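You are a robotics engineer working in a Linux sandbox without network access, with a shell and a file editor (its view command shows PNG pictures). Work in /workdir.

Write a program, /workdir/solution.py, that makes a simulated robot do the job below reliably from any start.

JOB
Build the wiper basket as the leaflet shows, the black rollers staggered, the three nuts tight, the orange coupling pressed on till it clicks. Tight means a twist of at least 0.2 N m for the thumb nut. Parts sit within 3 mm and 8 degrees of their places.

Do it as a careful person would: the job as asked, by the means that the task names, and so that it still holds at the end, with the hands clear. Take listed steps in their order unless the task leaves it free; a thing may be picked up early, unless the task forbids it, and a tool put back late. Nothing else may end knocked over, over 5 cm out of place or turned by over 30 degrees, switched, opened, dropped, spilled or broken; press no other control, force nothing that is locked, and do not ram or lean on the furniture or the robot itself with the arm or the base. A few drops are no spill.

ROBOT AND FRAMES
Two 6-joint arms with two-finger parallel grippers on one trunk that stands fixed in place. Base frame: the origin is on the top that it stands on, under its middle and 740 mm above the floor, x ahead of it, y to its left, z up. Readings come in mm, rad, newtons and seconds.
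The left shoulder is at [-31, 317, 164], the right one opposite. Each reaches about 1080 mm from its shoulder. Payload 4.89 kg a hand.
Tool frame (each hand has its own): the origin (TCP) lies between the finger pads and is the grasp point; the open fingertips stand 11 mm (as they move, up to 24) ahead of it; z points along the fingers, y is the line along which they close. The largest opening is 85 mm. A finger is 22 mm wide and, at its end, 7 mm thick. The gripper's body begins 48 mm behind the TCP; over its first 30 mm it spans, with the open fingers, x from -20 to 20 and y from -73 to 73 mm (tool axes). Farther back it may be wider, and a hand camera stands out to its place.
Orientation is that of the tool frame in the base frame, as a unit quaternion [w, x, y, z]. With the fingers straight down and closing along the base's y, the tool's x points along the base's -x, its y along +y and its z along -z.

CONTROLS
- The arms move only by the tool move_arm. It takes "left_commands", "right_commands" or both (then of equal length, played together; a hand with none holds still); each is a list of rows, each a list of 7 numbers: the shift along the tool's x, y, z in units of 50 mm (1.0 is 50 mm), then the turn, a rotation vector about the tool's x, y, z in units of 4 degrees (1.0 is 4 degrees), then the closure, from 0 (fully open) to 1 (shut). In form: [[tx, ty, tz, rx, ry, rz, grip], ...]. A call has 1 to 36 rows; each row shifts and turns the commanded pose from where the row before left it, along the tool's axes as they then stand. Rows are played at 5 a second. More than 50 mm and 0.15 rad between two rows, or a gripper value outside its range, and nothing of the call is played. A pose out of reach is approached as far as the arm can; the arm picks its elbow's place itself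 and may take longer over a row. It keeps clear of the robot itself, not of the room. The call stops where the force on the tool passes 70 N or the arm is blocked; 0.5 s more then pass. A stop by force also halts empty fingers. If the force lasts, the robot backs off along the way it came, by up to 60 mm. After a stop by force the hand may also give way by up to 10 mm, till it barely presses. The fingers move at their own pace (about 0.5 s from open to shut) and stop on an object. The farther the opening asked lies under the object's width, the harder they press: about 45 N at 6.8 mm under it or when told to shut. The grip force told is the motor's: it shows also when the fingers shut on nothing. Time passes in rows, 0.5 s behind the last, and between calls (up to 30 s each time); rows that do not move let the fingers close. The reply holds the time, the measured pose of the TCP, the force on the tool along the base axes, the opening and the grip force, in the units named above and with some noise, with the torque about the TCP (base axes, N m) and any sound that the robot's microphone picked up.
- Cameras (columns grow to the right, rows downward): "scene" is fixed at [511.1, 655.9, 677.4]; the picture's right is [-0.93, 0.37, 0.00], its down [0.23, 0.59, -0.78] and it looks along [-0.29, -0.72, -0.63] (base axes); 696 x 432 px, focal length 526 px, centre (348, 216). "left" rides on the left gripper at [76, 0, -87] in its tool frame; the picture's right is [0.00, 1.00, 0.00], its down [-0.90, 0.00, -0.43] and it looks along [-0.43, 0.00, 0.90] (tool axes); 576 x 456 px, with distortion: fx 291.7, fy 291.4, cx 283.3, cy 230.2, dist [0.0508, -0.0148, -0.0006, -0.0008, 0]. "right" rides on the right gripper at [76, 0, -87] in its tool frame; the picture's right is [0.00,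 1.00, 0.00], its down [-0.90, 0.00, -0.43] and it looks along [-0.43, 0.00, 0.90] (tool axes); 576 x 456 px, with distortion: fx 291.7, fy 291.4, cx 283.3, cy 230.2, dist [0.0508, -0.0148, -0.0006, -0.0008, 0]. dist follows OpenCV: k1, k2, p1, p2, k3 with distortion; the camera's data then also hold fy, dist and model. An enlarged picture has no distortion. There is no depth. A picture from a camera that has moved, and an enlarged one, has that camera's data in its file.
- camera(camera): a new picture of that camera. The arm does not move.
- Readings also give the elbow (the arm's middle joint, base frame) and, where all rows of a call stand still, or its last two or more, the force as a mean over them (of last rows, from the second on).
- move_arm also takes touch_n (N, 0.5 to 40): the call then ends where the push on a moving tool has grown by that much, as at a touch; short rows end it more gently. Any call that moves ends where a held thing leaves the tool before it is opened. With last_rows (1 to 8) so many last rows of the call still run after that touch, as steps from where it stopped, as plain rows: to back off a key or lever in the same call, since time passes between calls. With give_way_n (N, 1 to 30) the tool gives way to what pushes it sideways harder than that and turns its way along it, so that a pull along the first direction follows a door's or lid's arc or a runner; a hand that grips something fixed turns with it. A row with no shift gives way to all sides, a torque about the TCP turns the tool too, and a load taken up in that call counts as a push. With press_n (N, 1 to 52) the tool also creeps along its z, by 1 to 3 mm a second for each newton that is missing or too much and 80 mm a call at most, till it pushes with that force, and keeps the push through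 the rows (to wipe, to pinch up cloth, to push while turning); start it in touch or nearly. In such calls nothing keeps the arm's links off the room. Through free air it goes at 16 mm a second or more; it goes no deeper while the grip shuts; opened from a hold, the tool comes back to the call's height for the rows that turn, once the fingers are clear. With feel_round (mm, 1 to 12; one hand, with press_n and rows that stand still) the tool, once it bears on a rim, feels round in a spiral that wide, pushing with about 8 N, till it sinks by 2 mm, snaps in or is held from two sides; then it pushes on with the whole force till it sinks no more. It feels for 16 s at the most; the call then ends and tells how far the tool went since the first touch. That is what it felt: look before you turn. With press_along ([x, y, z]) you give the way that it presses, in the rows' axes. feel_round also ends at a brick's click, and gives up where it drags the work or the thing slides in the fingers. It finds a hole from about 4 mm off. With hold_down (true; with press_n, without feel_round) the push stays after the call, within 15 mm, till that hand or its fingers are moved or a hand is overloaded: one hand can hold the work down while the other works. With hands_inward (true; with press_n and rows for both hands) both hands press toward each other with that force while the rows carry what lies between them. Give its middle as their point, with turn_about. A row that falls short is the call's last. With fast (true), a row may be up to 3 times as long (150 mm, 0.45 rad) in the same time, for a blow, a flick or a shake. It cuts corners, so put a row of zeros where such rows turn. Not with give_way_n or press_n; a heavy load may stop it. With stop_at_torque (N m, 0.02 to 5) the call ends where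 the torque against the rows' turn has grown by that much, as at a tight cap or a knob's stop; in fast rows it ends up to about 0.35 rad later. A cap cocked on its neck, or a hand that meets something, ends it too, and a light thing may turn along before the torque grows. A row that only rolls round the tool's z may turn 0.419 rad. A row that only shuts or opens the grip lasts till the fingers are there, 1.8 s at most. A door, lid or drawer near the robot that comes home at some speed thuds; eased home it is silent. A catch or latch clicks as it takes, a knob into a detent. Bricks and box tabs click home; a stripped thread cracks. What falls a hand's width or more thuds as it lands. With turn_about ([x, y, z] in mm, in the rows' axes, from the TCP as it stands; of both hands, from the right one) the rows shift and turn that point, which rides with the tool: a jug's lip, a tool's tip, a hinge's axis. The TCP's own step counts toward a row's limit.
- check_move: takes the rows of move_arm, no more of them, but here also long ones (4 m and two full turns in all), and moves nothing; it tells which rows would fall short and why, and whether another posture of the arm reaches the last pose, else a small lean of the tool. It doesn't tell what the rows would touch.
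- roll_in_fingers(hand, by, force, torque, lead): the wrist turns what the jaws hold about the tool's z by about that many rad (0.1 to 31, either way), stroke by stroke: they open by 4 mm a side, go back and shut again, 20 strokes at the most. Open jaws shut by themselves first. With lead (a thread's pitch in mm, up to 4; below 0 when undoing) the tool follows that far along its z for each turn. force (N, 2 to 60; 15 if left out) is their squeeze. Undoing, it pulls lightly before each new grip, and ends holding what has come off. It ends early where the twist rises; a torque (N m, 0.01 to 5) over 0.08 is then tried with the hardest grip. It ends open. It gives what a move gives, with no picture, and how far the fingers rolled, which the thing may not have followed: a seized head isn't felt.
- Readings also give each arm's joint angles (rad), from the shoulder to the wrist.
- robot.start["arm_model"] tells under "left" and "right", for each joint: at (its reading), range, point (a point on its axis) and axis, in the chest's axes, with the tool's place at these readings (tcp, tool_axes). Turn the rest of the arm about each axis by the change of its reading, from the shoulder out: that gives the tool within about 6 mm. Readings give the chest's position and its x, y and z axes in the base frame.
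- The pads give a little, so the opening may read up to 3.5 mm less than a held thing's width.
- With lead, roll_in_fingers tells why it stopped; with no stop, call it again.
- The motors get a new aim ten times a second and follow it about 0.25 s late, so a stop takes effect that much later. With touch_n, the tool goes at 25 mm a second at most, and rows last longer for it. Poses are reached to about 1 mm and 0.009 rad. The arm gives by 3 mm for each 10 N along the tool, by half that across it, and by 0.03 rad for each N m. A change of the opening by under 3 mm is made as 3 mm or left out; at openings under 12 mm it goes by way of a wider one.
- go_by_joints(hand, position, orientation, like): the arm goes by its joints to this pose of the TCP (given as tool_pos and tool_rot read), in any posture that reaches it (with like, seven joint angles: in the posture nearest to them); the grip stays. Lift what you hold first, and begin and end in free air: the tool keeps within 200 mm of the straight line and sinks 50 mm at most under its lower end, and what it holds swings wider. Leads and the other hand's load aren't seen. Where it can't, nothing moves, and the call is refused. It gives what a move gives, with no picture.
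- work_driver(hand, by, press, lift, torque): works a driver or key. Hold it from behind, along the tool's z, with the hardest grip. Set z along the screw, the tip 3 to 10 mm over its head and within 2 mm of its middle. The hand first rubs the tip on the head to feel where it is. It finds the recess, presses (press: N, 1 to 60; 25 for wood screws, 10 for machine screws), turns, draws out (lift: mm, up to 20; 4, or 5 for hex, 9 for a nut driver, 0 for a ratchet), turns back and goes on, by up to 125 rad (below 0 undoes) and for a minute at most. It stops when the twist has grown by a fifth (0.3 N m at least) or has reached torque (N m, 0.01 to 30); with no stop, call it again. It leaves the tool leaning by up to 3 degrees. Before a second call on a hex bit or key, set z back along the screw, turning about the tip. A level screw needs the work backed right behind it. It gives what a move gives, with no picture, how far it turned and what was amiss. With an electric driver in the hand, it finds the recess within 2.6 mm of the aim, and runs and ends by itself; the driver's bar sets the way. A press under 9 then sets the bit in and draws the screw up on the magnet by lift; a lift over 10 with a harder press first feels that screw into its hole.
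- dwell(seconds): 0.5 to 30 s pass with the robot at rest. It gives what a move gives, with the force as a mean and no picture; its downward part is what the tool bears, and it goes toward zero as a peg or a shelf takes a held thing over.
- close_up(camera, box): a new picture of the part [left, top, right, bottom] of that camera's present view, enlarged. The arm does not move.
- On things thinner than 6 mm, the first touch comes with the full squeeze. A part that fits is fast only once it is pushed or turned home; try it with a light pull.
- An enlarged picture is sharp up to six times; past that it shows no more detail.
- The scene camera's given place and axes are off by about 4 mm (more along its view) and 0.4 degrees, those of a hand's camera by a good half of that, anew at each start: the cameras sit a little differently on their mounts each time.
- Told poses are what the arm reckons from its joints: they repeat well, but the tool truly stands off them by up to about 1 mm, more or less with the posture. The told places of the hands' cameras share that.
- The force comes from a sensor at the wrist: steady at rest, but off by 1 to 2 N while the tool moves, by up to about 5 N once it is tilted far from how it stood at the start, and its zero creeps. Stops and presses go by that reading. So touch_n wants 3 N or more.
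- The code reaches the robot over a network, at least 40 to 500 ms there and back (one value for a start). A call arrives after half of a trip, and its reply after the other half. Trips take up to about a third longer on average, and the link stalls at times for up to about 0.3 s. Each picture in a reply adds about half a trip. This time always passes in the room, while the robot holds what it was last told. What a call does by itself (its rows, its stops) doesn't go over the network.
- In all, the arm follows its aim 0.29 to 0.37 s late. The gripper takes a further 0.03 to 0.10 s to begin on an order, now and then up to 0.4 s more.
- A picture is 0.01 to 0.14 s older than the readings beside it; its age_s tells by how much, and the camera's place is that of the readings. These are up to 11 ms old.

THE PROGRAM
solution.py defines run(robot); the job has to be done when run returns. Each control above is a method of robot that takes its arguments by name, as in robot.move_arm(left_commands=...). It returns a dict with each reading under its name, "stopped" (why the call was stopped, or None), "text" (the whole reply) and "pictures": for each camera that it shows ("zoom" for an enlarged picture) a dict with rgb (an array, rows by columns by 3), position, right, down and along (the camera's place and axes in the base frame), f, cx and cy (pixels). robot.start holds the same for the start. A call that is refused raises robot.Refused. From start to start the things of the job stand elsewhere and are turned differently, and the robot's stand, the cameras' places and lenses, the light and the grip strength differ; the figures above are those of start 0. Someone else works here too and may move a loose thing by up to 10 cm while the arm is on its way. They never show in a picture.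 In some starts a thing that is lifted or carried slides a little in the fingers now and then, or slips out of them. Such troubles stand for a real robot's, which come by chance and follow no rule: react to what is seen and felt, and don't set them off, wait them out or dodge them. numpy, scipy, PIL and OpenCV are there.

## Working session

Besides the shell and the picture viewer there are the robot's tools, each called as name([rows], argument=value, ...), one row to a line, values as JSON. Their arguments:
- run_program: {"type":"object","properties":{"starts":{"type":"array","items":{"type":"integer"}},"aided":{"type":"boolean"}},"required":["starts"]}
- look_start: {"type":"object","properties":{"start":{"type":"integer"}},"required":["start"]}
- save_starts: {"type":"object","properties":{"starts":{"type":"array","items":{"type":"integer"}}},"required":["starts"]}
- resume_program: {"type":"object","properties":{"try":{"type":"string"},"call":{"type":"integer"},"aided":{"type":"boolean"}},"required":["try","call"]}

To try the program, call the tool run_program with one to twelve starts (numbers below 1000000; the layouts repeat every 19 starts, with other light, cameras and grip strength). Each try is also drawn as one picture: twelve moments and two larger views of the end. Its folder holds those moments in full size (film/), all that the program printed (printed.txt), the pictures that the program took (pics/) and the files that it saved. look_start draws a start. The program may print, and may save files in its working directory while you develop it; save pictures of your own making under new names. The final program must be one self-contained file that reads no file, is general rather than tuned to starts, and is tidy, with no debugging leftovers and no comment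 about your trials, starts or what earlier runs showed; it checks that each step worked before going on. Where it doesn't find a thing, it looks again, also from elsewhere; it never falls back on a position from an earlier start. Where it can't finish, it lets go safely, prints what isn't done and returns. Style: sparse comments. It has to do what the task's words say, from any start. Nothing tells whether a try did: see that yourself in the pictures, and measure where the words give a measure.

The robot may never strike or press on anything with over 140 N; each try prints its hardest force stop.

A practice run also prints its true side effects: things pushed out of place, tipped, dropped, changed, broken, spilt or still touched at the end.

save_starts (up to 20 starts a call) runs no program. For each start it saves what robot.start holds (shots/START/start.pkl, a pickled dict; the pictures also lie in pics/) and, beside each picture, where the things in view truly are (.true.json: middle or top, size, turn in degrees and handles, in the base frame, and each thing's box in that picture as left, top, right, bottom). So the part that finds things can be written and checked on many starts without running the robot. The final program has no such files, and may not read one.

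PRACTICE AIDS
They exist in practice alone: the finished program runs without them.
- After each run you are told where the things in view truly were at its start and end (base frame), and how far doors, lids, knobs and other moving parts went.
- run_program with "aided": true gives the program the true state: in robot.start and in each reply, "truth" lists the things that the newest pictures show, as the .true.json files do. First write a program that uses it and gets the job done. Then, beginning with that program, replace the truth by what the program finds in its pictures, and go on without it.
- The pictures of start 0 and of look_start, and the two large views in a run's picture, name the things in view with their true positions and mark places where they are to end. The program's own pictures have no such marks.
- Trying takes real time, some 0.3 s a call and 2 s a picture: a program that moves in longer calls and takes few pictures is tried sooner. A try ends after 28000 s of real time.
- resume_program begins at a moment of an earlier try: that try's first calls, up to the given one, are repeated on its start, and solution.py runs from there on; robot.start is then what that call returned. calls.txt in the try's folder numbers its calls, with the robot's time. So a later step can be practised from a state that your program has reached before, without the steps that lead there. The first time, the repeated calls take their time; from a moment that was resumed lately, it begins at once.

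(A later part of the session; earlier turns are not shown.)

```bash
cd /workdir; sed -n 340,472p src/6_job.py; cat dev.py off.py ed.py
```

```text
        grasps, hovers, slack = self.grips(hand, thing, *(way.ravel() for way in ways))
        sight = chain(thing.middle(), hovers[:, :3] + tool_axes(hovers) @ CAMERA_AT, 10, 12)[:, 1:]
        hidden = gap_to_posts(sight, MAST_POSTS + self.basket.posts()) < 0
        cost = hand.effort(hovers, slack) + 50 * np.abs(grasps[:, 4]) + 25 * hidden
        verdicts, chosen = {}, []
        for grasp in grasps[[i for i in np.argsort(cost) if slack[i] > 1]]:
            key = tuple(grasp[4 if thing.plumb() and thing.kind != 'plate' else 3:])
            if key not in verdicts:
                verdicts[key] = suits(hand, thing.within(grasp[:3], tool_axes(grasp)))
            if verdicts[key]:
                chosen.append(grasp[3:])
            if len(chosen) == 12 or chosen and len(verdicts) > 5:
                break
        return np.array(chosen)

    def choose(self, kind, suits):
        """A part of this kind, a hand and ways of taking it; places where a pick has failed come last."""
        def cost(thing):
            misses = sum(norm(thing.middle() - place) < 15 for place in self.missed)
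            return norm(thing.origin - self.basket.origin) + 500 * misses

        things = sorted((thing for thing in self.room.things if thing.kind == kind), key=cost)
        tests = [(test, 0) for test in (suits, rights_to(0), rights_to(PI / 2), rights_to(PI))]
        for test, skew in tests + [(rights_to(PI / 2), skew) for skew in SKEWS if kind != 'plate']:
            for thing in things:
                hands = sorted(self.hands, key=lambda hand: -hand.side * (thing.origin[1] + 70 * self.side_of(kind)))
                for hand in hands[::-1] if self.tries in (3, 5) else hands:
                    for either_end in [True, True] if 'roller' in kind and not thing.plumb() else [False]:
                        if either_end:
                            thing.flip()
                        ways = self.best_grips(hand, thing, test, skew)
                        if len(ways):
                            return hand, thing, ways
        raise Trouble(f'no {kind} is in reach' if things else f'no {kind} is to be seen')

    def pick(self, hand, thing, ways):
        """Takes the thing, unless a close look shows that it rests otherwise than was thought."""
        kind, width = thing.kind, span(thing, ways[0, 0])
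        self.missed.append(thing.middle())
        self.room.other(hand).park()
        hand.shape(width + CLEAR)
        _, hovers, slack = self.grips(hand, thing, *ways.T)
        i = hand.travel_to_best(hovers, slack, 100 * np.roll(np.arange(len(ways)), 4 * max(self.tries - 1, 0)))
        note('hover', hand.name, kind, thing.origin[:2], ways[i] / DEG, slack[i])
        view = hand.look(thing.bounds(14))
        seen = Thing(kind, thing.origin, thing.axes)
        fit = measure(seen, view, spin=kind == 'plate')
        if fit < 0.72:
            fit, seen = max((fit + 0.02, seen), likeliest_rest(thing, view), key=lambda entry: entry[0])
        note(' seen', fit, seen.middle() - thing.middle(), seen.axes[:, 2], pic=(view, seen))
        if fit < 0.5:
            raise Trouble(f'the {kind} is not where it was')
        as_thought = seen.plumb() == thing.plumb() and seen.axes[:, 2] @ thing.axes[:, 2] > 0.97
        yaw, tilt = ways[i] + [0 if thing.plumb() else wrap(seen.azimuth() - thing.azimuth()), 0]
        thing.origin, thing.axes = seen.origin, seen.axes
        grasp, hover, slack = (way[0] for way in self.grips(hand, thing, [yaw], [tilt]))
        if not as_thought or slack < -2:
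            self.missed.pop()
            return
        grasp, hover = hand.near(grasp), hand.near(hover)
        with hand.dip([hover], width + CLEAR):
            hand.line_up(hover + 0.3 * (grasp - hover))
            hand.approach(grasp)
            hand.grip(GRIP[kind][0], width)
            self.room.things.remove(thing)
            self.missed.pop()
            hand.held = thing.within(hand.position, hand.axes)
            hand.held.origin[1] -= hand.held.middle()[1]

    def set_aside(self, hand, suits):
        """Puts the held part, as near to upright as it goes, on a free spot where a better grip can be had."""
        room, kind, lean = self.room, hand.held.kind, least_lean(hand.held)
        spots = grid(140, 331, -240, 241, 20.0).reshape(-1, 3)
        posts = MAST_POSTS + [post for thing in room.things + [self.basket] for post in thing.posts()]
        free = gap_to_posts(np.c_[spots + 2 * UP, np.full(len(spots), RADIUS[kind])][:, None], posts)
        cost = (norm(spots - self.basket.origin - [60, 0, 0]) + 0.3 * norm(spots - hand.position)
                + 6 * np.maximum(65 - free, 0))

        for spot in spots[[i for i in np.argsort(cost) if free[i] > 30]][:60]:
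            paths = np.array([putting(hand.held, spot, lift, YAWS, lean) for lift in (60, 30, 3)])
            slack = room.slack(hand, paths, hand.gap + CLEAR).min(0)
            if lean:
                x, y, _ = (tool_axes(paths[0]) @ hand.held.axes[:, 2]).T
                yaws = YAWS + (wrap(np.arctan2(y, x) - YAWS, PI) if askew(hand.held) else 0)
                for tilt in (-52 * DEG, 36 * DEG):
                    regrips = np.array([[*spot[:2], 30, yaw, tilt] for yaw in yaws])
                    slack = np.minimum(slack, room.slack(hand, [regrips, backed_off(regrips, 70)], 42).min(0))
            if slack.max() > 3 and (lean or any(len(self.best_grips(h, Thing(kind, spot), suits)) for h in self.hands)):
                break
        else:
            raise Trouble(f'there is no free spot for the {kind}')
        room.other(hand).park()
        yaw = YAWS[hand.travel_to_best(paths[0], slack)]
        note('aside', spot, yaw / DEG, lean / DEG, hand.pose[4] / DEG)
        if not askew(hand.held):
            self.find_held(hand)
        above, low, down = (hand.near(putting(hand.held, spot, lift, yaw, lean)) for lift in (60, 10, -6))
        with hand.dip([above], hand.gap + CLEAR):
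            hand.approach(low)
            hand.follow([down], pace=1, touch_n=3)
            thing, hand.held = hand.carried(), None
            note(' down', thing.origin - spot, hand.force)
            x, y, _ = thing.axes[:, 2 if abs(lean) == PI / 2 else 0]
            room.things.append(resting(kind, thing.middle(), abs(lean), np.arctan2(y, x)))

    def fetch(self, kind, place, options):
        """Takes a part and brings it to one of the poses that options offers; gives the hand that holds it."""
        def suits(hand, held, spare=1):
            least, most = FITTING_TILTS[kind]
            return (hand is not barred and not askew(held) and least < carrying(held, UP, 0)[4] / DEG < most
                    and options(hand, held)[1].max() > spare)

        barred = self.holder() if self.tries in (3, 5) else None
        for _ in range(14):
            hand = self.holder()
            if hand is None:
                self.pick(*self.choose(kind, suits))
                continue
            if suits(hand, hand.held, 0):
                self.underway = kind, place
                self.room.other(hand).park()
                i = hand.travel_to_best(*options(hand, hand.held))
                note('ready', hand.pose[3:] / DEG)
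                if self.find_held(hand):
                    self.find_basket(hand)
                    if options(hand, hand.held)[1][i] > -1 and suits(hand, hand.held, -1):
                        return hand
                    continue
            self.set_aside(hand, suits)
        raise Trouble(f'the {kind} cannot be brought to its place')

    def holding(self, hand, place, yaws=None):
        """Tool poses that hold the part at a place of the basket; after repeated jams, a little beside it."""


import pickle, os, glob, traceback
from PIL import Image
exec(open('/workdir/ov.py').read())
CLOCK=[0.0]; COUNT=[0]; CALLS=[0]; MOVES=[0]
def fmt(a):
    if isinstance(a,np.ndarray): return '['+' '.join(f'{x:.1f}' for x in a.ravel())+']'
    if isinstance(a,(float,np.floating)): return f'{a:.2f}'
    return str(a)
def note(*a,pic=None):
    tag=''
    if pic:
        COUNT[0]+=1; tag=f' #{COUNT[0]}'
        Image.fromarray(overlay(pic[1],pic[0])).save(f'ov_{COUNT[0]:03d}.jpg',quality=90)
        v=dict(pic[0].__dict__); v['cache']={}; v['rgb']=np.uint8(v['rgb']); v['load']=v['load'] and (v['load'].kind,v['load'].origin,v['load'].axes)
        pickle.dump((v,pic[1].kind,pic[1].origin,pic[1].axes,getattr(pic[1],'fitted',None)),open(f'ov_{COUNT[0]:03d}.pkl','wb'))
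    open('log.txt','a').write(f'{CLOCK[0]:.0f} '+' '.join(map(fmt,a))+tag+'\n')
class Proxy:
    def __init__(s,r): s.r=r; s.start=r.start; s.Refused=r.Refused
    def __getattr__(s,n):
        def f(**k):
            x=getattr(s.r,n)(**k); CLOCK[0]=x.get('clock',CLOCK[0]); CALLS[0]+=1
            if 'clock' in x: MOVES[0]=CALLS[0]
            new={k:v for k,v in x.items() if k not in s.start and k not in('stopped','text','pictures','truth') and 'mean force' not in k and 'joints allow' not in k}
            odd=[l for l in x['text'].split('\n') if not l.startswith(('left','right','clock','chest','stopped in','head pan'))] if n=='move_arm' else []
            st=str(x.get('stopped')); known='changed by as much' in st or 'torque' in st
            if known: note('   ! touch' if 'changed by as much' in st else '   ! torque')
            elif x.get('stopped'): note('   !',n,st[:250])
            if odd: note('   !',odd)
            return x
        return f
CK=[0]
def checkpoint(job):
    class P(pickle.Pickler):
        def persistent_id(s,o):
            if isinstance(o,Proxy): return 'robot'
            if isinstance(o,type) and globals().get(o.__name__) is o and o.__name__ in('Job','Hand','Room','Thing','Basket','View'): return o.__name__
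            if callable(o) and getattr(o,'__qualname__','').startswith('Job.'): return o.__qualname__
    P(open(f'ck_{CK[0]:02d}.pkl','wb')).dump(job); note(f'=== ck {CK[0]} call {CALLS[0]}/{MOVES[0]}', 'LOCATE' if job.lost else job.todo[0][0]); CK[0]+=1
def restore(path,robot):
    class U(pickle.Unpickler):
        def persistent_load(s,p): return robot if p=='robot' else eval(p)
    return U(open(path,'rb')).load()
_run,_Job=run,Job
def patch(job): pass
def run(robot):
    robot=Proxy(robot)
    try:
        if robot.start.get('clock',1)>0:
            job=restore('/workdir/'+open('/workdir/resume_'+os.getcwd().split('start')[-1].split('_')[0]+'.txt').read().strip(),robot); patch(job)
            job.work(); job.finish(); print('left',len(job.todo))
        else: _run(robot)
    except Exception:
        note('FAILED',traceback.format_exc()[-900:]); print(traceback.format_exc()[-200:])
    note('END')
import sys,time,os
src=open('/workdir/solution.py').read(); exec(src)
def note(*a,pic=None): print(*map(fmt,a))
def ck(path): return restore(path,None)
WHY='t-foot t-trunk w-trunk t-fore floor mastposts pole shoulder fixed loose basket other'.split()
def sub(f,a,b,n=1):
    s=open(f).read(); assert s.count(a)>=1,(f,a); assert n!=1 or s.count(a)==1,(f,a,s.count(a)); open(f,'w').write(s.replace(a,b))
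def between(f,a,b,new):
    s=open(f).read(); i=s.index(a); j=s.index(b,i); open(f,'w').write(s[:i]+new+s[j:])
C,M,P,V,F,J=[f'/workdir/src/{n}.py' for n in '1_core 2_motion 3_parts 4_vision 5_fit 6_job'.split()]
```

```bash
cd /workdir; grep -E "TROUBLE|SKEW|DROP|GIVEUP|basket|STOP" runs/043_start10/log.txt | cut -c1-170 | tail -70
```

```text
305  basket 0.74 [0.3 -0.2 0.0] -0.09 [-0.1 -0.0] #29
305  basket 0.88 [0.3 -0.2 0.0] -0.09 [-0.1 -0.0] #30
380  basket 0.85 [0.2 0.2 0.5] -0.04 [-0.1 -0.0] #33
393 STOP right it fell short [133.8 -28.6 137.0] [55.3 -0.1] 0 34
394 TROUBLE long roller on rod 3 in layer 1 the right hand fell short
410  basket 0.69 [25.5 -81.7 -1.0] -37.75 [0.1 -0.1] #34
472  basket 0.56 [-0.9 1.6 0.5] -0.29 [0.0 -0.1] #36
492  basket 0.55 [-0.0 0.3 0.5] 0.28 [-0.0 0.0] #37
492 TROUBLE long roller on rod 3 in layer 1 the part is not to be seen in its place
503  basket 0.66 [0.1 0.0 0.4] 0.19 [-0.0 0.0] #38
503  basket 0.69 [0.1 0.0 0.5] 0.07 [0.0 -0.0] #39
508  basket 0.63 [0.0 0.1 -0.2] 0.18 [-0.1 -0.0] #40
508  basket 0.63 [0.0 0.1 -0.2] 0.13 [-0.1 -0.0] #41
515  basket 0.66 [-0.4 0.1 -0.4] 0.12 [-0.1 0.0] #42
515  basket 0.67 [-0.4 0.1 -0.3] -0.01 [-0.0 -0.0] #43
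596  basket 0.54 [0.8 -0.9 0.1] -0.01 [-0.1 0.0] #46
610 TROUBLE long roller on rod 3 in layer 1 it does not go down the rod
611  basket 0.56 [-0.4 0.1 0.1] -0.22 [-0.1 0.0] #48
623 TROUBLE long roller on rod 3 in layer 1 it does not go down the rod
623 GIVEUP long roller on rod 3 in layer 1
638  basket 0.73 [-0.6 1.1 -0.3] -0.93 [-0.0 -0.0] #49
681 DROP long roller [297.5 421.8] [290.0 367.1 312.6] -3.76
694 TROUBLE long roller on rod 1 in layer 2 dropped
701  basket 0.63 [-0.5 -0.3 0.6] 0.21 [-0.2 -0.0] #50
701  basket 0.70 [-0.5 -0.3 0.7] 0.22 [-0.2 -0.0] #51
706  basket 0.58 [0.2 0.2 -0.3] -0.02 [-0.1 0.0] #52
706  basket 0.63 [0.2 0.2 -0.3] -0.03 [-0.0 0.0] #53
716  basket 0.59 [0.2 -0.4 -0.0] -0.10 [-0.1 -0.0] #54
716  basket 0.65 [0.2 -0.4 -0.0] -0.08 [-0.1 -0.0] #55
798  basket 0.64 [-0.2 0.4 0.4] 0.05 [-0.1 -0.0] #58
811  basket 0.68 [0.0 -0.2 -0.3] 0.05 [-0.1 -0.1] #59
811 TROUBLE long roller on rod 1 in layer 2 the part is not to be seen in its place
818  basket 0.74 [0.0 -0.1 -0.7] -0.05 [-0.1 -0.1] #60
818  basket 0.77 [-0.0 -0.1 -0.5] -0.09 [-0.1 -0.1] #61
823  basket 0.64 [0.1 0.2 0.2] 0.05 [-0.0 -0.1] #62
823  basket 0.66 [0.0 0.2 0.3] 0.03 [-0.0 -0.1] #63
830  basket 0.65 [-0.1 -0.3 -0.1] 0.08 [0.0 -0.0] #64
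830  basket 0.68 [-0.0 -0.3 -0.0] 0.13 [-0.0 -0.0] #65
905  basket 0.62 [-0.0 0.1 0.5] -0.05 [0.0 -0.1] #68
922  basket 0.61 [0.3 0.5 -0.4] 0.36 [0.0 -0.1] #69
922 TROUBLE long roller on rod 1 in layer 2 the part is not to be seen in its place
931  basket 0.74 [0.4 0.6 -0.3] 0.41 [0.0 0.0] #70
931  basket 0.74 [0.4 0.6 -0.4] 0.41 [0.0 0.0] #71
936  basket 0.67 [-0.0 -0.2 -0.2] 0.04 [-0.1 -0.1] #72
936  basket 0.66 [0.0 -0.2 -0.2] 0.04 [-0.1 -0.1] #73
943  basket 0.67 [-0.5 -0.1 -0.5] 0.20 [-0.1 -0.1] #74
943  basket 0.65 [-0.5 -0.2 -0.4] 0.13 [-0.1 -0.1] #75
1018  basket 0.64 [1.3 -1.2 0.5] -0.13 [-0.1 -0.1] #78
1033 TROUBLE long roller on rod 1 in layer 2 it does not go down the rod
1034  basket 0.64 [0.2 0.4 0.0] -0.05 [-0.1 -0.1] #80
1044 TROUBLE long roller on rod 1 in layer 2 it does not go down the rod
1044 GIVEUP long roller on rod 1 in layer 2
1058  basket 0.73 [-0.9 0.9 -0.3] 0.23 [-0.1 -0.0] #81
1102 DROP long roller [302.5 419.3] [309.9 357.0 309.3] -0.06
1115 TROUBLE short roller on rod 2 in layer 2 dropped
1122  basket 0.69 [-0.4 0.2 0.9] -0.11 [-0.3 -0.1] #82
1122  basket 0.75 [-0.4 0.3 0.9] -0.04 [-0.3 -0.1] #83
1128  basket 0.59 [0.4 -0.1 -0.5] 0.20 [-0.1 -0.0] #84
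1128  basket 0.65 [0.4 -0.1 -0.5] 0.20 [-0.1 -0.0] #85
1137  basket 0.68 [-0.1 -0.1 0.1] -0.09 [-0.2 -0.0] #86
1137  basket 0.70 [-0.1 -0.2 0.0] -0.08 [-0.1 -0.0] #87
1213  basket 0.65 [-0.1 0.4 -0.2] -0.09 [-0.1 -0.1] #90
1224  basket 0.67 [-0.0 -0.1 -0.0] 0.04 [-0.1 -0.1] #91
1224 TROUBLE short roller on rod 2 in layer 2 the part is not to be seen in its place
1232  basket 0.73 [0.0 0.1 1.1] -0.00 [-0.2 0.0] #92
1232  basket 0.77 [-0.1 0.1 1.5] -0.10 [-0.2 0.0] #93
1237  basket 0.63 [0.3 -0.3 -1.4] 0.16 [-0.1 -0.1] #94
1237  basket 0.66 [0.2 -0.3 -1.3] 0.14 [-0.1 -0.1] #95
1244  basket 0.65 [-0.1 0.1 0.0] 0.29 [-0.1 -0.0] #96
1244  basket 0.70 [-0.1 0.0 -0.0] 0.38 [-0.1 -0.0] #97
```

```bash
cd /workdir; awk '$1>=300 && $1<=412' runs/043_start10/log.txt | cut -c1-220; grep -nE "^ *[0-9]+" runs/043_start10/calls.txt | awk '{print}' | sed -n 1,3p; ls runs/043_start10 | head -30; cat runs/043_start10/printed.txt | head -20
```

```text
305  basket 0.74 [0.3 -0.2 0.0] -0.09 [-0.1 -0.0] #29
305  shown 0.14
305  basket 0.88 [0.3 -0.2 0.0] -0.09 [-0.1 -0.0] #30
348 things plat 85,185 0.93; nut 231,227 0.83; long 286,14 0.83; nut 263,104 0.82; long 112,-180 0.81; long 64,-158 0.80; shor 219,-209 0.79; long 340,-151 0.77; nut 344,207 0.75; shor 209,-291 0.73; long 337,-87 0.70; c
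348 === ck 7 call 129/129 long roller on rod 3 in layer 1
366 hover right long roller [286.0 14.0] [170.0 0.0] 23.06
366  seen 0.87 [-1.0 0.6 0.0] [0.0 0.0 1.0] #31
373  gap 26.00 [-0.3 0.3 0.6]
380 ready [180.0 0.0]
380  held 0.85 1 [0.5 0.8 -0.6] [0.1 0.0 -0.0] #32
380  basket 0.85 [0.2 0.2 0.5] -0.04 [-0.1 -0.0] #33
383  entry [0.5 0.2 -0.3] [-0.7 -0.4 -0.3] fall 40.21
392  down [-1.0 0.3 33.4] [0.9 -2.0 0.0]
393 STOP right it fell short [133.8 -28.6 137.0] [55.3 -0.1] 0 34
394 TROUBLE long roller on rod 3 in layer 1 the right hand fell short
394 === ck 8 call 145/145 LOCATE
410  basket 0.69 [25.5 -81.7 -1.0] -37.75 [0.1 -0.1] #34
1:1 3.2 s move_arm
2:2 6.8 s move_arm
3:3 7.0 s camera
calls.txt
ck_00.pkl
ck_01.pkl
ck_02.pkl
ck_03.pkl
ck_04.pkl
ck_05.pkl
ck_06.pkl
ck_07.pkl
ck_08.pkl
ck_09.pkl
ck_10.pkl
ck_11.pkl
ck_12.pkl
ck_13.pkl
ck_14.pkl
ck_15.pkl
ck_16.pkl
ck_17.pkl
ck_18.pkl
ck_19.pkl
ck_20.pkl
ck_21.pkl
ck_22.pkl
ck_23.pkl
ck_24.pkl
ck_25.pkl
ck_26.pkl
ck_27.pkl
film
```

```bash
cd /workdir; sed -n 136,146p runs/043_start10/calls.txt | cut -c1-200; grep -n "follow(" src/*.py; echo; grep -l "STOP" runs/0[34]*/log.txt | while read f; do grep -B1 "STOP" $f | cut -c1-120 | sed "s|^|$f |" | sed 's/runs.//; s/.log.txt//'; done | tail -40
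```

```text
136 373.2 s move_arm
137 375.0 s move_arm
138 379.6 s move_arm
139 379.8 s close_up
140 380.2 s close_up
141 383.0 s move_arm
142 389.2 s move_arm
143 391.8 s move_arm
144 393.1 s move_arm
145 394.5 s move_arm
146 400.6 s move_arm
src/2_motion.py:156:    def follow(self, waypoints, pace=None, **options):
src/2_motion.py:187:        return self.follow([self.near(pose)], **options)
src/2_motion.py:202:        if self.follow([self.near(pose)], pace=6, touch_n=7):
src/2_motion.py:212:        self.follow([shifted(start, -18 * UP)], pace=1.5, touch_n=4)
src/2_motion.py:364:        stopped = self.follow(way)
src/6_job.py:439:            hand.follow([down], pace=1, touch_n=3)
src/6_job.py:503:            hand.follow([down], pace=5, touch_n=12)
src/6_job.py:534:            hand.follow([down], pace=1.6, touch_n=7)
src/6_job.py:571:            hand.follow([down], pace=1, touch_n=4)
src/6_job.py:695:            hand.follow([down], pace=0.7, touch_n=10)
src/6_job.py:723:            hand.follow([backed_off(home, -3)], pace=1, touch_n=4)

043_start10 392  down [-1.0 0.3 33.4] [0.9 -2.0 0.0]
043_start10 393 STOP right it fell short [133.8 -28.6 137.0] [55.3 -0.1] 0 34
```

```bash
cd /workdir; for s in 0 1 2 3; do echo "== $s"; grep -E "TROUBLE|SKEW|GIVEUP|STOP|FAILED|aside| gap" runs/043_start$s/log.txt | cut -c1-110; done
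```

```text
== 0
116  gap 25.70 [0.6 -2.0 -1.2]
118 TROUBLE drill short roller 85 there is no free spot for the short roller
190 aside [200.0 -160.0 0.0] -170.00 0.00 -37.83
213  gap 26.10 [-0.5 -3.0 -1.1]
215 TROUBLE drill short roller 85 there is no free spot for the short roller
288 aside [200.0 -160.0 0.0] -170.00 0.00 -38.04
316  gap 24.80 [-0.4 -2.5 -0.9]
318 TROUBLE drill short roller 85 there is no free spot for the short roller
390 aside [200.0 -160.0 0.0] -170.00 0.00 -38.04
422  gap 24.80 [0.0 -1.1 1.2]
430 aside [240.0 20.0 0.0] 150.00 90.00 51.35
442 SKEW short roller 85
457  gap 25.10 [-0.1 0.1 1.0]
460 aside [220.0 40.0 0.0] -120.00 90.00 -8.65
472 SKEW short roller 20
484  gap 26.10 [0.1 0.2 0.7]
488 aside [220.0 40.0 0.0] 170.00 90.00 -4.85
500 SKEW short roller -70
505 SKEW short roller -70
515  gap 25.10 [0.1 0.9 0.4]
519 aside [220.0 40.0 0.0] 80.00 90.00 -5.33
530 SKEW short roller -20
534 SKEW short roller -20
544  gap 25.70 [0.3 0.8 0.9]
549 aside [220.0 40.0 0.0] 130.00 90.00 -5.03
580  gap 26.10 [0.6 -2.4 -1.6]
624  gap 26.10 [-1.9 0.5 2.2]
626 TROUBLE drill long roller 85 there is no free spot for the long roller
696 aside [200.0 -160.0 0.0] -180.00 0.00 -37.81
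718  gap 26.10 [-0.7 -2.7 -1.0]
724 aside [140.0 -180.0 0.0] 160.00 90.00 51.45
736 SKEW long roller 85
750  gap 45.90 [-0.9 -1.0 -0.6]
754 aside [160.0 -180.0 0.0] -120.00 90.00 -9.44
765 SKEW long roller 20
777  gap 26.10 [-0.9 -1.6 -0.8]
780 TROUBLE drill long roller 20 the long roller has slipped out of the fingers
826 SKEW long roller 20
852  gap 26.10 [-0.7 -1.8 -0.4]
856 aside [180.0 -180.0 0.0] 160.00 90.00 -4.56
868 SKEW long roller -70
874 SKEW long roller -70
885  gap 50.20 [-1.3 -0.6 0.9]
890 aside [220.0 -140.0 0.0] -80.00 -90.00 -2.88
901 SKEW long roller -20
912  gap 26.10 [-0.8 -1.6 -0.3]
916 aside [200.0 -180.0 0.0] -40.00 -90.00 -3.45
928 SKEW long roller 70
934 SKEW long roller 70
949  gap 50.20 [-1.1 -1.6 -0.2]
953 aside [180.0 -180.0 0.0] -150.00 90.00 -4.92
965 SKEW long roller 85
976  gap 45.50 [-1.4 -1.1 0.1]
980 aside [180.0 -180.0 0.0] -130.00 90.00 -5.39
1004  gap 26.10 [0.2 -2.2 -1.7]
1010 TROUBLE long roller on rod 2 in layer 1 the long roller has slipped out of the fingers
1095  gap 26.10 [-1.4 -3.2 -0.9]
1144  gap 24.80 [-0.6 -0.4 -0.4]
1154 aside [140.0 120.0 0.0] 0.00 90.00 51.95
1165 SKEW coupling 85
1178  gap 31.70 [0.0 0.6 0.0]
1186 aside [220.0 40.0 0.0] -130.00 90.00 -52.36
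1197 SKEW coupling 20
1212  gap 24.80 [-0.1 0.2 0.1]
1216 aside [220.0 40.0 0.0] 170.00 90.00 -9.54
1227 SKEW coupling -70
1232 SKEW coupling -70
1245  gap 34.60 [-0.2 0.7 0.3]
1254 aside [220.0 40.0 0.0] 80.00 -90.00 9.83
1265 FAILED Traceback (most recent call last):
== 1
102  gap 26.10 [0.4 -0.4 -0.9]
112 aside [180.0 140.0 0.0] 10.00 90.00 52.15
122 SKEW short roller 85
141  gap 25.10 [0.7 -0.1 0.9]
149 aside [220.0 140.0 0.0] 90.00 -90.00 4.38
159 SKEW short roller 20
171  gap 26.10 [0.5 -0.4 0.2]
175 aside [220.0 140.0 0.0] -150.00 90.00 -12.55
186 SKEW short roller -70
191 SKEW short roller -70
204  gap 25.10 [1.9 -1.1 0.1]
208 aside [200.0 140.0 0.0] 120.00 -90.00 -36.64
218 SKEW short roller -20
224 SKEW short roller -20
238  gap 26.10 [0.8 -0.0 0.1]
242 aside [220.0 140.0 0.0] 170.00 -90.00 -12.09
262  gap 26.10 [0.5 0.3 0.7]
290  gap 25.70 [1.7 -0.6 -0.4]
292 TROUBLE drill long roller 85 there is no free spot for the long roller
356 aside [280.0 0.0 0.0] -150.00 0.00 -38.55
381  gap 26.10 [1.2 -0.5 -0.7]
387 aside [160.0 140.0 0.0] -170.00 90.00 51.26
398 SKEW long roller 85
411  gap 45.50 [0.3 0.1 0.4]
420 aside [320.0 -60.0 0.0] 170.00 -90.00 4.97
431 SKEW long roller 20
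450  gap 26.10 [-1.1 0.1 0.5]
458 aside [300.0 -60.0 0.0] 120.00 90.00 -12.15
468 SKEW long roller -20
472 SKEW long roller -20
481  gap 26.10 [1.1 0.3 0.9]
484 aside [300.0 -60.0 0.0] 90.00 90.00 -20.78
511  gap 26.10 [0.7 -0.1 0.9]
545  gap 24.80 [0.8 1.1 1.2]
552 aside [220.0 -240.0 0.0] 130.00 90.00 52.16
562 SKEW coupling 85
574  gap 31.70 [-0.1 0.4 -0.0]
579 aside [140.0 -100.0 0.0] -90.00 180.00 -6.08
604  gap 24.80 [-0.5 0.3 0.3]
606 TROUBLE drill coupling 20 there is no free spot for the coupling
668 aside [140.0 -100.0 0.0] -180.00 -90.00 2.18
681 SKEW coupling 20
693  gap 24.80 [-0.2 -0.3 -0.2]
698 aside [140.0 -100.0 0.0] -160.00 90.00 5.44
709 SKEW coupling -70
714 SKEW coupling -70
718 SKEW coupling -70
731  gap 34.30 [-0.0 -0.2 0.2]
739 aside [140.0 -100.0 0.0] -60.00 90.00 -18.24
763  gap 26.70 [1.6 0.7 1.0]
770 aside [140.0 -160.0 0.0] 160.00 90.00 51.86
781 SKEW nut 20
793  gap 26.70 [0.8 0.6 0.9]
797 aside [140.0 -200.0 0.0] 170.00 90.00 -26.23
807 SKEW nut -20
822  gap 26.70 [-1.6 -0.6 -0.5]
833 aside [300.0 40.0 0.0] 90.00 -90.00 -24.57
844 SKEW long roller 85
861  gap 45.20 [-0.3 -0.5 0.4]
868 aside [280.0 -40.0 0.0] -160.00 -90.00 -11.00
878 SKEW long roller 20
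892  gap 25.70 [-0.6 -0.2 2.3]
896 aside [280.0 -40.0 0.0] 130.00 -90.00 -11.87
925  gap 24.80 [1.3 -0.1 0.9]
== 2
114  gap 25.20 [-1.9 -0.3 0.8]
116 TROUBLE drill short roller 85 there is no free spot for the short roller
183 aside [320.0 80.0 0.0] 60.00 0.00 -37.85
216  gap 26.00 [0.1 0.5 -0.8]
219 TROUBLE drill short roller 85 there is no free spot for the short roller
292 aside [320.0 -40.0 0.0] 20.00 0.00 -38.30
324  gap 24.80 [-0.8 0.2 1.1]
326 TROUBLE drill short roller 85 there is no free spot for the short roller
395 aside [320.0 20.0 0.0] 20.00 0.00 -12.20
428  gap 26.00 [-0.8 -1.7 -1.0]
430 TROUBLE drill short roller 85 there is no free spot for the short roller
503 aside [260.0 -80.0 0.0] 170.00 0.00 11.62
526  gap 24.80 [-0.8 -1.8 0.6]
532 aside [320.0 -240.0 0.0] 120.00 90.00 51.50
544 SKEW short roller 85
560  gap 25.20 [0.2 -1.0 -0.3]
564 aside [320.0 -240.0 0.0] -140.00 90.00 -8.15
576 SKEW short roller 20
588  gap 26.00 [-0.5 -1.0 -0.1]
592 aside [320.0 -240.0 0.0] 150.00 90.00 -4.28
604 SKEW short roller -70
610 SKEW short roller -70
620  gap 25.20 [-0.8 -1.8 -0.4]
624 aside [320.0 -240.0 0.0] -110.00 -90.00 -3.37
636 SKEW short roller -20
641 SKEW short roller -20
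651  gap 26.00 [-0.2 -2.4 -0.9]
661 aside [320.0 -240.0 0.0] 110.00 -90.00 -4.04
692  gap 24.80 [-0.6 1.4 0.7]
726  gap 24.80 [-1.6 0.4 0.7]
728 TROUBLE drill long roller 85 there is no free spot for the long roller
796 aside [320.0 80.0 0.0] 60.00 0.00 -37.82
831  gap 25.60 [1.5 -1.8 -1.8]
833 TROUBLE drill long roller 85 there is no free spot for the long roller
905 aside [320.0 80.0 0.0] -70.00 0.00 -37.68
926  gap 25.60 [0.9 -3.0 -1.9]
928 TROUBLE drill long roller 85 there is no free spot for the long roller
997 aside [320.0 80.0 0.0] -70.00 0.00 -37.14
1018  gap 25.60 [1.5 -1.9 -1.4]
1020 TROUBLE drill long roller 85 there is no free spot for the long roller
1094 aside [320.0 80.0 0.0] -70.00 0.00 -37.10
1117  gap 25.60 [1.7 -2.7 -0.8]
1119 TROUBLE drill long roller 85 there is no free spot for the long roller
1119 GIVEUP drill long roller 85
1186 aside [320.0 80.0 0.0] -70.00 0.00 -37.12
1206  gap 25.60 [1.4 -2.0 -1.7]
1208 TROUBLE drill long roller 20 there is no free spot for the long roller
1261 FAILED Traceback (most recent call last):
== 3
113  gap 25.80 [0.8 0.5 -0.4]
115 TROUBLE drill short roller 85 there is no free spot for the short roller
188 aside [200.0 -20.0 0.0] -180.00 0.00 -38.03
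209  gap 25.50 [1.1 0.2 -0.4]
218 aside [260.0 -40.0 0.0] 10.00 90.00 52.04
230 SKEW short roller 85
249  gap 25.10 [-0.2 0.4 0.2]
258 aside [200.0 -40.0 0.0] -70.00 90.00 10.15
269 SKEW short roller 20
280  gap 25.80 [-0.0 -0.7 0.9]
284 aside [200.0 -40.0 0.0] -130.00 90.00 19.94
295 SKEW short roller -70
300 SKEW short roller -70
310  gap 25.10 [0.8 0.3 0.3]
314 aside [240.0 -40.0 0.0] -50.00 90.00 20.09
326 SKEW short roller -20
331 SKEW short roller -20
346  gap 25.50 [0.1 0.4 0.2]
354 aside [200.0 -40.0 0.0] -170.00 90.00 12.12
381  gap 25.80 [-0.6 -0.4 1.1]
415  gap 25.80 [0.6 0.9 -0.0]
417 TROUBLE drill long roller 85 there is no free spot for the long roller
487 aside [240.0 20.0 0.0] -180.00 0.00 -38.07
508  gap 25.50 [1.0 1.0 -0.2]
514 aside [260.0 60.0 0.0] -130.00 90.00 52.14
526 SKEW long roller 85
545  gap 45.60 [0.8 0.1 -0.5]
550 aside [260.0 60.0 0.0] 170.00 -90.00 -47.83
556 TROUBLE drill long roller 85 the long roller has slipped out of the fingers
602 SKEW long roller 85
626  gap 45.20 [-0.5 -0.5 1.1]
629 TROUBLE drill long roller 85 the long roller has slipped out of the fingers
674 SKEW long roller 85
698  gap 44.80 [-0.8 -0.2 0.2]
707 aside [260.0 40.0 0.0] -30.00 90.00 -12.73
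718 SKEW long roller 20
740  gap 25.80 [-0.4 -0.2 0.9]
744 aside [240.0 20.0 0.0] -90.00 90.00 12.01
756 SKEW long roller -70
768 SKEW long roller -70
791  gap 50.50 [-0.1 0.8 0.6]
796 aside [240.0 20.0 0.0] -40.00 90.00 4.53
808 SKEW long roller -20
830  gap 25.80 [-1.0 0.0 0.5]
839 aside [260.0 40.0 0.0] -140.00 90.00 4.46
851 SKEW long roller 70
857 SKEW long roller 70
868  gap 50.50 [-0.8 -0.3 0.1]
877 aside [260.0 40.0 0.0] -70.00 90.00 19.56
889 SKEW long roller 85
904  gap 44.80 [-0.3 -0.7 -0.1]
912 aside [260.0 40.0 0.0] -70.00 -90.00 -34.07
946  gap 25.80 [1.3 1.2 -1.6]
996  gap 24.70 [-0.2 0.1 -0.2]
1009 aside [260.0 60.0 0.0] -130.00 90.00 51.83
1021 SKEW coupling 85
1036  gap 31.20 [0.6 -0.1 0.4]
1044 aside [260.0 40.0 0.0] -60.00 -90.00 4.54
1055 SKEW coupling 20
1067  gap 24.70 [-0.8 -0.1 0.8]
1071 aside [260.0 60.0 0.0] -110.00 -90.00 15.14
1082 SKEW coupling -70
1094 SKEW coupling -70
1111  gap 35.00 [-1.0 0.2 0.4]
1116 aside [260.0 60.0 0.0] 140.00 -90.00 10.06
1138  gap 24.70 [-0.4 -0.1 -0.4]
1147 aside [300.0 160.0 0.0] -130.00 90.00 52.53
1159 SKEW nut 20
1176  gap 27.00 [-1.0 0.3 1.1]
1184 aside [300.0 160.0 0.0] -100.00 -90.00 6.78
1196 SKEW nut -20
1217  gap 27.00 [-0.6 -0.1 0.9]
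1225 aside [300.0 160.0 0.0] -160.00 90.00 4.14
1252  gap 25.80 [0.7 0.6 -0.1]
1260 aside [220.0 -20.0 0.0] -150.00 90.00 51.83
1269 SKEW long roller 85
1284  gap 45.20 [0.3 0.5 0.6]
1292 aside [200.0 -20.0 0.0] -70.00 -90.00 -10.86
1303 FAILED Traceback (most recent call last):
```

```bash
cd /workdir; grep -E "basket|^[0-9]+  down|ready" runs/043_start1/log.txt | cut -c1-130; tail -12 runs/043_start1/log.txt | cut -c1-150
```

```text
119  down [0.1 0.2 12.8] [1.5 -0.7 -1.0]
156  down [-0.8 0.1 13.1] [0.5 -0.2 0.2]
183  down [0.1 0.2 13.0] [0.6 -0.0 0.2]
215  down [0.5 0.2 12.8] [1.4 -1.0 0.8]
249  down [0.6 0.0 13.0] [0.8 0.2 0.8]
269 ready [-180.0 -0.2]
269  basket 0.79 [-0.4 -0.2 0.4] 0.01 [-0.1 -0.1] #19
276  down [-0.6 0.1 -0.4] [0.5 -0.3 0.2]
278  basket 0.86 [0.2 0.0 -0.1] 0.07 [-0.0 -0.1] #20
306  basket 0.91 [-1.9 -0.3 0.2] -0.08 [-0.1 -0.1] #22
364  down [0.5 -0.2 -0.1] [0.9 -0.2 -1.0]
395  down [0.6 -0.8 12.7] [0.6 -1.0 0.8]
428  down [0.9 0.0 13.1] [0.6 -0.1 0.8]
465  down [0.6 -0.6 13.3] [0.5 0.1 0.9]
492  down [-0.5 0.6 13.0] [1.0 0.1 0.5]
516 ready [109.7 0.4]
516  basket 0.87 [2.0 0.3 -0.5] 0.16 [-0.0 -0.0] #32
525  down [0.7 -1.0 0.7] [0.7 0.2 0.1]
528  basket 0.83 [0.2 -0.3 0.3] 0.04 [-0.0 0.0] #33
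559  down [0.5 0.3 13.5] [-2.7 -0.8 0.2]
586  down [-0.4 -0.4 24.9] [-0.1 0.2 0.2]
622  basket 0.88 [-0.3 -0.0 -0.0] -0.13 [-0.2 0.0] #39
676  down [15.7 15.5 19.0] [-0.5 0.4 -0.2]
706  down [-0.2 0.2 12.8] [-0.6 -0.2 0.3]
746  down [0.5 0.7 15.7] [-1.9 -0.5 1.1]
778  down [-0.3 0.4 13.6] [-1.5 -1.3 -0.1]
804  down [0.0 -0.0 14.4] [0.6 0.5 0.7]
841  down [0.3 -0.2 9.6] [1.4 -0.1 0.2]
875  down [-0.8 0.4 13.0] [-0.1 0.3 0.9]
903  down [-0.5 -0.3 13.1] [0.1 -0.3 0.3]
931 ready [100.2 0.2]
931  basket 0.81 [9.5 -9.9 1.2] 16.89 [-0.0 0.2] #54
944  down [-0.4 -0.2 1.1] [1.1 0.0 0.3]
947  basket 0.77 [-0.5 -0.2 -0.4] -0.06 [-0.1 0.1] #55
916  seen 0.88 [-1.7 4.3 0.0] [-0.6 0.8 0.0] #51
920 hover left long roller [304.6 106.0] [110.0 0.0] 37.63
920  seen 0.84 [-0.6 -1.3 0.0] [0.0 0.0 1.0] #52
925  gap 24.80 [1.3 -0.1 0.9]
931 ready [100.2 0.2]
931  held 0.85 1 [0.3 0.7 -0.8] [-0.2 -0.0 0.0] #53
931  basket 0.81 [9.5 -9.9 1.2] 16.89 [-0.0 0.2] #54
939  entry [-0.4 -0.0 0.6] [0.9 -0.1 -0.1] fall 40.21
944  down [-0.4 -0.2 1.1] [1.1 0.0 0.3]
947  basket 0.77 [-0.5 -0.2 -0.4] -0.06 [-0.1 0.1] #55
947  shown 0.75
953 END
```

```bash
cd /workdir; for s in 50 5 7 8 9 11 53; do echo "== $s"; grep -E "TROUBLE|GIVEUP|STOP|FAILED|aside|TRUTH|DROP" runs/043_start$s/log.txt | grep -v "dropped$" | cut -c1-110; done
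```

```text
== 50
141 DROP long roller [192.9 149.5] [192.9 149.5 212.7] 0.00
144 TRUTH long roller [159.0, 173.0, 12.0] -123.00 90
255 DROP long roller [36.6 97.5] [79.0 86.7 213.9] 11.98
378 DROP long roller [235.2 203.9] [217.6 165.2 213.8] -0.05
526 DROP long roller [211.7 139.7] [216.0 123.2 207.5] -17.16
529 TRUTH long roller [287.0, 82.0, 12.0] -122.00 90
640 DROP long roller [262.6 310.8] [208.6 160.7 165.3] -12.00
758 aside [240.0 180.0 0.0] -140.00 -90.00 -4.32
762 TRUTH long roller [256.0, 194.0, 24.0] -50.00 90
766 TRUTH long roller [257.0, 194.0, 13.0] -50.00 90
782 DROP long roller [210.4 154.6] [210.4 154.6 207.7] 36.00
785 TRUTH long roller [114.0, 160.0, 13.0] -43.00 90
786 TRUTH long roller [115.0, 160.0, 12.0] -43.00 90
880 aside [160.0 160.0 0.0] 10.00 90.00 3.99
884 TRUTH long roller [181.0, 164.0, 23.0] 100.00 90
887 TRUTH long roller [181.0, 164.0, 13.0] 100.00 90
890 TRUTH long roller [181.0, 166.0, 12.0] 100.00 90
== 5
139 DROP long roller [214.0 157.8] [214.0 157.8 212.5] 0.00
259 DROP long roller [179.2 211.8] [189.3 170.9 214.3] 12.06
262 TRUTH long roller [327.0, 148.0, 12.0] -112.00 90
377 DROP long roller [195.5 270.6] [195.5 270.6 131.0] -22.00
529 DROP long roller [-7.9 168.9] [67.6 135.1 214.7] -12.07
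649 DROP long roller [253.4 301.8] [228.1 227.2 133.1] -12.01
651 TRUTH long roller [259.0, 294.0, 13.0] -31.00 90
780 aside [320.0 80.0 0.0] 90.00 90.00 -4.46
784 TRUTH long roller [321.0, 103.0, 22.0] -180.00 89
787 TRUTH long roller [321.0, 103.0, 13.0] -180.00 90
803 DROP long roller [321.1 40.9] [316.3 39.6 207.4] -31.28
806 TRUTH long roller [318.0, -30.0, 23.0] 176.00 180
886 TRUTH long roller [318.0, -29.0, 23.0] 177.00 180
== 7
146 TRUTH long roller [136.0, 84.0, 12.0] 176.00 90
147 TROUBLE long roller on rod 2 in layer 1 the long roller has slipped out of the fingers
217 DROP long roller [220.9 93.3] [204.5 57.7 211.6] -0.04
220 TRUTH long roller [287.0, 190.0, 13.0] -61.00 88
307 TROUBLE long roller on rod 2 in layer 1 the long roller has slipped out of the fingers
428 DROP long roller [330.7 86.9] [290.2 73.6 213.9] 0.00
431 TRUTH long roller [353.0, 40.0, 13.0] 108.00 90
553 DROP long roller [236.4 155.9] [222.4 133.1 207.3] -25.42
556 TRUTH long roller [179.0, 16.0, 23.0] -29.00 60
556 TRUTH long roller [101.0, 86.0, 13.0] -1.00 90
558 TRUTH long roller [233.0, -3.0, 12.0] 166.00 90
558 TRUTH long roller [102.0, 86.0, 12.0] -1.00 90
709 DROP long roller [219.4 226.1] [185.9 149.7 213.2] -12.03
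824 DROP long roller [229.9 278.6] [222.0 258.8 214.2] -12.01
954 aside [260.0 0.0 0.0] 100.00 -90.00 11.75
958 TRUTH long roller [265.0, -22.0, 23.0] 10.00 90
961 TRUTH long roller [264.0, -22.0, 12.0] 10.00 90
964 TRUTH long roller [265.0, -21.0, 12.0] 10.00 90
977 DROP long roller [253.4 39.2] [238.4 24.3 208.4] 20.05
980 TRUTH long roller [169.0, 190.0, 13.0] -54.00 90
981 TRUTH long roller [171.0, 187.0, 12.0] -54.00 90
1067 TRUTH long roller [260.0, 248.0, 13.0] -49.00 90
1068 TRUTH long roller [257.0, 251.0, 12.0] -49.00 90
1068 TROUBLE long roller on rod 2 in layer 3 the long roller has slipped out of the fingers
1149 aside [260.0 -20.0 0.0] 60.00 0.00 56.60
== 8
149 DROP long roller [138.5 104.0] [138.5 104.0 193.0] 0.00
151 TRUTH long roller [97.0, -26.0, 12.0] -27.00 90
271 DROP long roller [88.4 122.1] [88.4 122.1 173.2] 0.00
389 DROP long roller [262.7 190.4] [262.7 190.4 174.0] 0.00
542 DROP long roller [219.9 253.9] [222.9 152.1 213.6] -12.22
662 DROP long roller [135.1 239.9] [141.3 201.9 118.0] -21.96
664 TRUTH long roller [125.0, 250.0, 12.0] -102.00 90
753 TRUTH long roller [125.0, 251.0, 13.0] -101.00 90
794 TROUBLE long roller on rod 2 in layer 3 there is no free spot for the long roller
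854 aside [320.0 -240.0 0.0] 170.00 -90.00 -27.04
858 TRUTH long roller [325.0, -263.0, 22.0] 7.00 91
861 TRUTH long roller [325.0, -263.0, 13.0] 7.00 90
880 DROP long roller [318.6 -202.3] [318.6 -202.3 186.7] 36.00
883 TRUTH long roller [271.0, -82.0, 12.0] 33.00 90
974 TROUBLE long roller on rod 2 in layer 3 there is no free spot for the long roller
1032 aside [320.0 -240.0 0.0] 100.00 90.00 -27.87
1037 TRUTH long roller [315.0, -217.0, 21.0] 10.00 90
1040 TRUTH long roller [314.0, -218.0, 13.0] 10.00 90
1041 TRUTH long roller [315.0, -218.0, 13.0] 10.00 90
1065 TRUTH long roller [318.0, -217.0, 13.0] 10.00 90
1077 aside [300.0 120.0 0.0] -100.00 0.00 -62.17
== 9
131 DROP long roller [239.4 83.0] [239.4 83.0 173.4] 0.00
239 DROP long roller [71.7 125.7] [103.4 97.2 212.9] -0.01
352 DROP long roller [252.7 135.4] [207.1 91.7 212.9] -0.15
496 DROP long roller [311.2 133.4] [311.2 133.4 172.9] 0.00
602 DROP long roller [270.5 242.4] [270.5 242.4 153.7] 0.00
714 DROP long roller [94.9 259.4] [105.9 218.2 211.1] 30.02
== 11
157 DROP long roller [86.0 -114.4] [86.0 -114.4 153.3] 0.00
286 DROP long roller [90.0 -167.2] [90.0 -167.2 153.6] 0.00
288 TRUTH long roller [167.0, -149.0, 13.0] -45.00 90
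290 TRUTH long roller [168.0, -150.0, 12.0] -45.00 90
431 DROP long roller [0.2 -172.8] [40.4 -123.3 212.2] -0.03
621 DROP long roller [291.1 -129.7] [291.1 -129.7 214.1] 0.00
624 TRUTH long roller [180.0, -246.0, 12.0] 138.00 90
753 DROP long roller [219.8 -201.5] [216.1 -190.7 207.0] -31.01
756 TRUTH long roller [345.0, -95.0, 13.0] -36.00 90
758 TRUTH long roller [343.0, -93.0, 12.0] -36.00 90
873 TROUBLE long roller on rod 2 in layer 3 no long roller is in reach
921 TROUBLE long roller on rod 2 in layer 3 no long roller is in reach
1011 DROP long roller [378.8 -44.9] [347.8 -36.9 208.5] -26.01
1014 TRUTH long roller [683.0, 253.0, -690.0] -24.00 67
1016 TRUTH long roller [720.0, 295.0, -728.0] -53.00 90
1082 TROUBLE long roller on rod 2 in layer 3 no long roller is in reach
1145 TROUBLE long roller on rod 2 in layer 3 no long roller is in reach
1145 GIVEUP long roller on rod 2 in layer 3
== 53
158 DROP long roller [311.4 82.6] [299.6 65.2 213.5] 0.01
294 DROP long roller [18.6 128.4] [18.6 128.4 133.9] 0.00
389 TRUTH long roller [13.0, 89.0, 15.0] -168.00 84
391 TRUTH long roller [13.0, 91.0, 12.0] 174.00 90
391 TROUBLE long roller on rod 3 in layer 1 the long roller has slipped out of the fingers
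472 TROUBLE long roller on rod 3 in layer 1 the long roller is not where it was
583 DROP long roller [301.5 271.9] [284.1 233.5 212.5] -0.00
586 TRUTH long roller [299.0, 257.0, 12.0] -83.00 90
753 DROP long roller [173.7 286.0] [185.1 224.2 211.6] -22.03
887 TRUTH long roller [15.0, 91.0, 13.0] 174.00 90
893 aside [220.0 120.0 0.0] 0.00 -90.00 11.93
897 TRUTH long roller [196.0, 120.0, 22.0] 90.00 90
901 TRUTH long roller [197.0, 120.0, 13.0] 90.00 90
923 DROP long roller [259.5 119.0] [235.6 89.1 207.5] -14.85
1026 aside [220.0 120.0 0.0] 0.00 90.00 -4.01
1030 TRUTH long roller [243.0, 121.0, 22.0] 90.00 90
1034 TRUTH long roller [243.0, 120.0, 13.0] 90.00 90
1073 TROUBLE long roller on rod 2 in layer 3 no long roller is to be seen
1121 TROUBLE long roller on rod 2 in layer 3 no long roller is to be seen
1174 TROUBLE long roller on rod 2 in layer 3 no long roller is in reach
1226 TROUBLE long roller on rod 2 in layer 3 no long roller is in reach
1287 FAILED Traceback (most recent call last):
```

```bash
cd /workdir; awk '$1>=1015 && $1<=1230' runs/043_start53/log.txt | cut -c1-200; echo; awk '$1>=860 && $1<=1012' runs/043_start11/log.txt | cut -c1-200
```

```text
1016  gap 25.60 [-0.9 -0.3 0.0]
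1026 aside [220.0 120.0 0.0] 0.00 90.00 -4.01
1026  held 0.91 2 [1.7 -0.1 0.4] [-0.0 0.0 0.0] #82
1030 TRUTH long roller [243.0, 121.0, 22.0] 90.00 90
1034    ! touch
1034 TRUTH long roller [243.0, 120.0, 13.0] 90.00 90
1035  down [0.8 0.5 13.0] [-1.4 -0.1 0.1]
1042 hover left long roller [265.8 120.5] [0.1 -36.0] 15.22
1042  seen 0.87 [-1.0 0.0 0.0] [-1.0 -0.0 -0.0] #83
1049  gap 26.00 [-3.7 -0.8 -2.3]
1059 ready [129.6 54.2]
1059  held 0.88 1 [0.3 0.9 -0.2] [0.0 0.0 -0.0] #84
1059  basket 0.82 [-0.9 1.1 0.2] 0.04 [-0.3 -0.2] #85
1065  entry [-0.1 -0.3 -0.2] [-3.6 -0.2 -4.3] fall 1.00
1069  down [-0.6 -0.3 0.2] [-3.5 -0.3 -4.5]
1073  basket 0.79 [-0.3 0.3 0.5] 0.19 [-0.1 -0.3] #86
1073  shown 0.89
1073 === ck 22 call 382/381 long roller on rod 2 in layer 3
1073 TROUBLE long roller on rod 2 in layer 3 no long roller is to be seen
1073 === ck 23 call 382/381 LOCATE
1082  basket 0.85 [1.1 -1.8 -0.3] 0.02 [-0.1 0.0] #87
1121 things plat 249,-156 0.93; nut 42,-158 0.92; coup 148,-277 0.88; nut 97,-124 0.85; shor -7,259 0.84; nut 38,-90 0.62;
1121 === ck 24 call 398/398 long roller on rod 2 in layer 3
1121 TROUBLE long roller on rod 2 in layer 3 no long roller is to be seen
1121 === ck 25 call 398/398 LOCATE
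1134  basket 0.87 [-1.9 -0.3 0.3] 0.30 [-0.3 -0.0] #88
1174 things plat 249,-156 0.93; nut 38,-91 0.89; nut 42,-158 0.88; coup 148,-276 0.87; shor -7,260 0.81; nut 98,-123 0.66; long 391,-82 0.44;
1174 === ck 26 call 412/412 long roller on rod 2 in layer 3
1174 TROUBLE long roller on rod 2 in layer 3 no long roller is in reach
1174 === ck 27 call 412/412 LOCATE
1187  basket 0.86 [0.3 0.7 1.5] -0.12 [-0.2 0.0] #89
1226 things plat 248,-154 0.93; nut 42,-158 0.92; coup 148,-277 0.88; nut 97,-124 0.87; shor -7,261 0.86; nut 38,-90 0.65; long 356,84 0.42;
1226 === ck 28 call 426/426 long roller on rod 2 in layer 3
1226 TROUBLE long roller on rod 2 in layer 3 no long roller is in reach
1226 === ck 29 call 426/426 LOCATE

865  entry [0.3 -0.0 -0.5] [0.6 1.1 -0.1] fall 1.00
870  down [-0.2 0.3 -0.8] [0.5 1.0 0.2]
873  basket 0.78 [-0.1 -0.0 0.1] -0.04 [0.1 0.1] #75
873  shown 0.85
873 === ck 18 call 321/320 long roller on rod 2 in layer 3
873 TROUBLE long roller on rod 2 in layer 3 no long roller is in reach
873 === ck 19 call 321/320 LOCATE
882  basket 0.84 [-0.6 -0.8 1.6] -0.04 [-0.1 0.1] #76
921 things coup 50,289 0.87; plat 56,144 0.86; nut 156,125 0.75; nut 249,191 0.74; nut 204,305 0.66; shor 163,-341 0.51; long -119,-63 LYING 0.44;
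921 === ck 20 call 337/337 long roller on rod 2 in layer 3
921 TROUBLE long roller on rod 2 in layer 3 no long roller is in reach
921 === ck 21 call 337/337 LOCATE
938  basket 0.86 [0.7 1.9 -0.4] 0.07 [-0.3 -0.0] #77
978 things coup 51,288 0.86; plat 56,145 0.85; nut 155,125 0.76; nut 249,191 0.75; nut 204,304 0.71; shor 163,-341 0.56; long 345,-93 LYING 0.45;
978 === ck 22 call 351/351 long roller on rod 2 in layer 3
996 hover right long roller [333.8 -112.2] [240.0 -36.0] 15.22
996  seen 0.80 [-1.9 -1.4 0.0] [0.6 0.8 0.0] #78
1009  gap 26.00 [-1.3 1.8 0.3]
1011 DROP long roller [378.8 -44.9] [347.8 -36.9 208.5] -26.01
```

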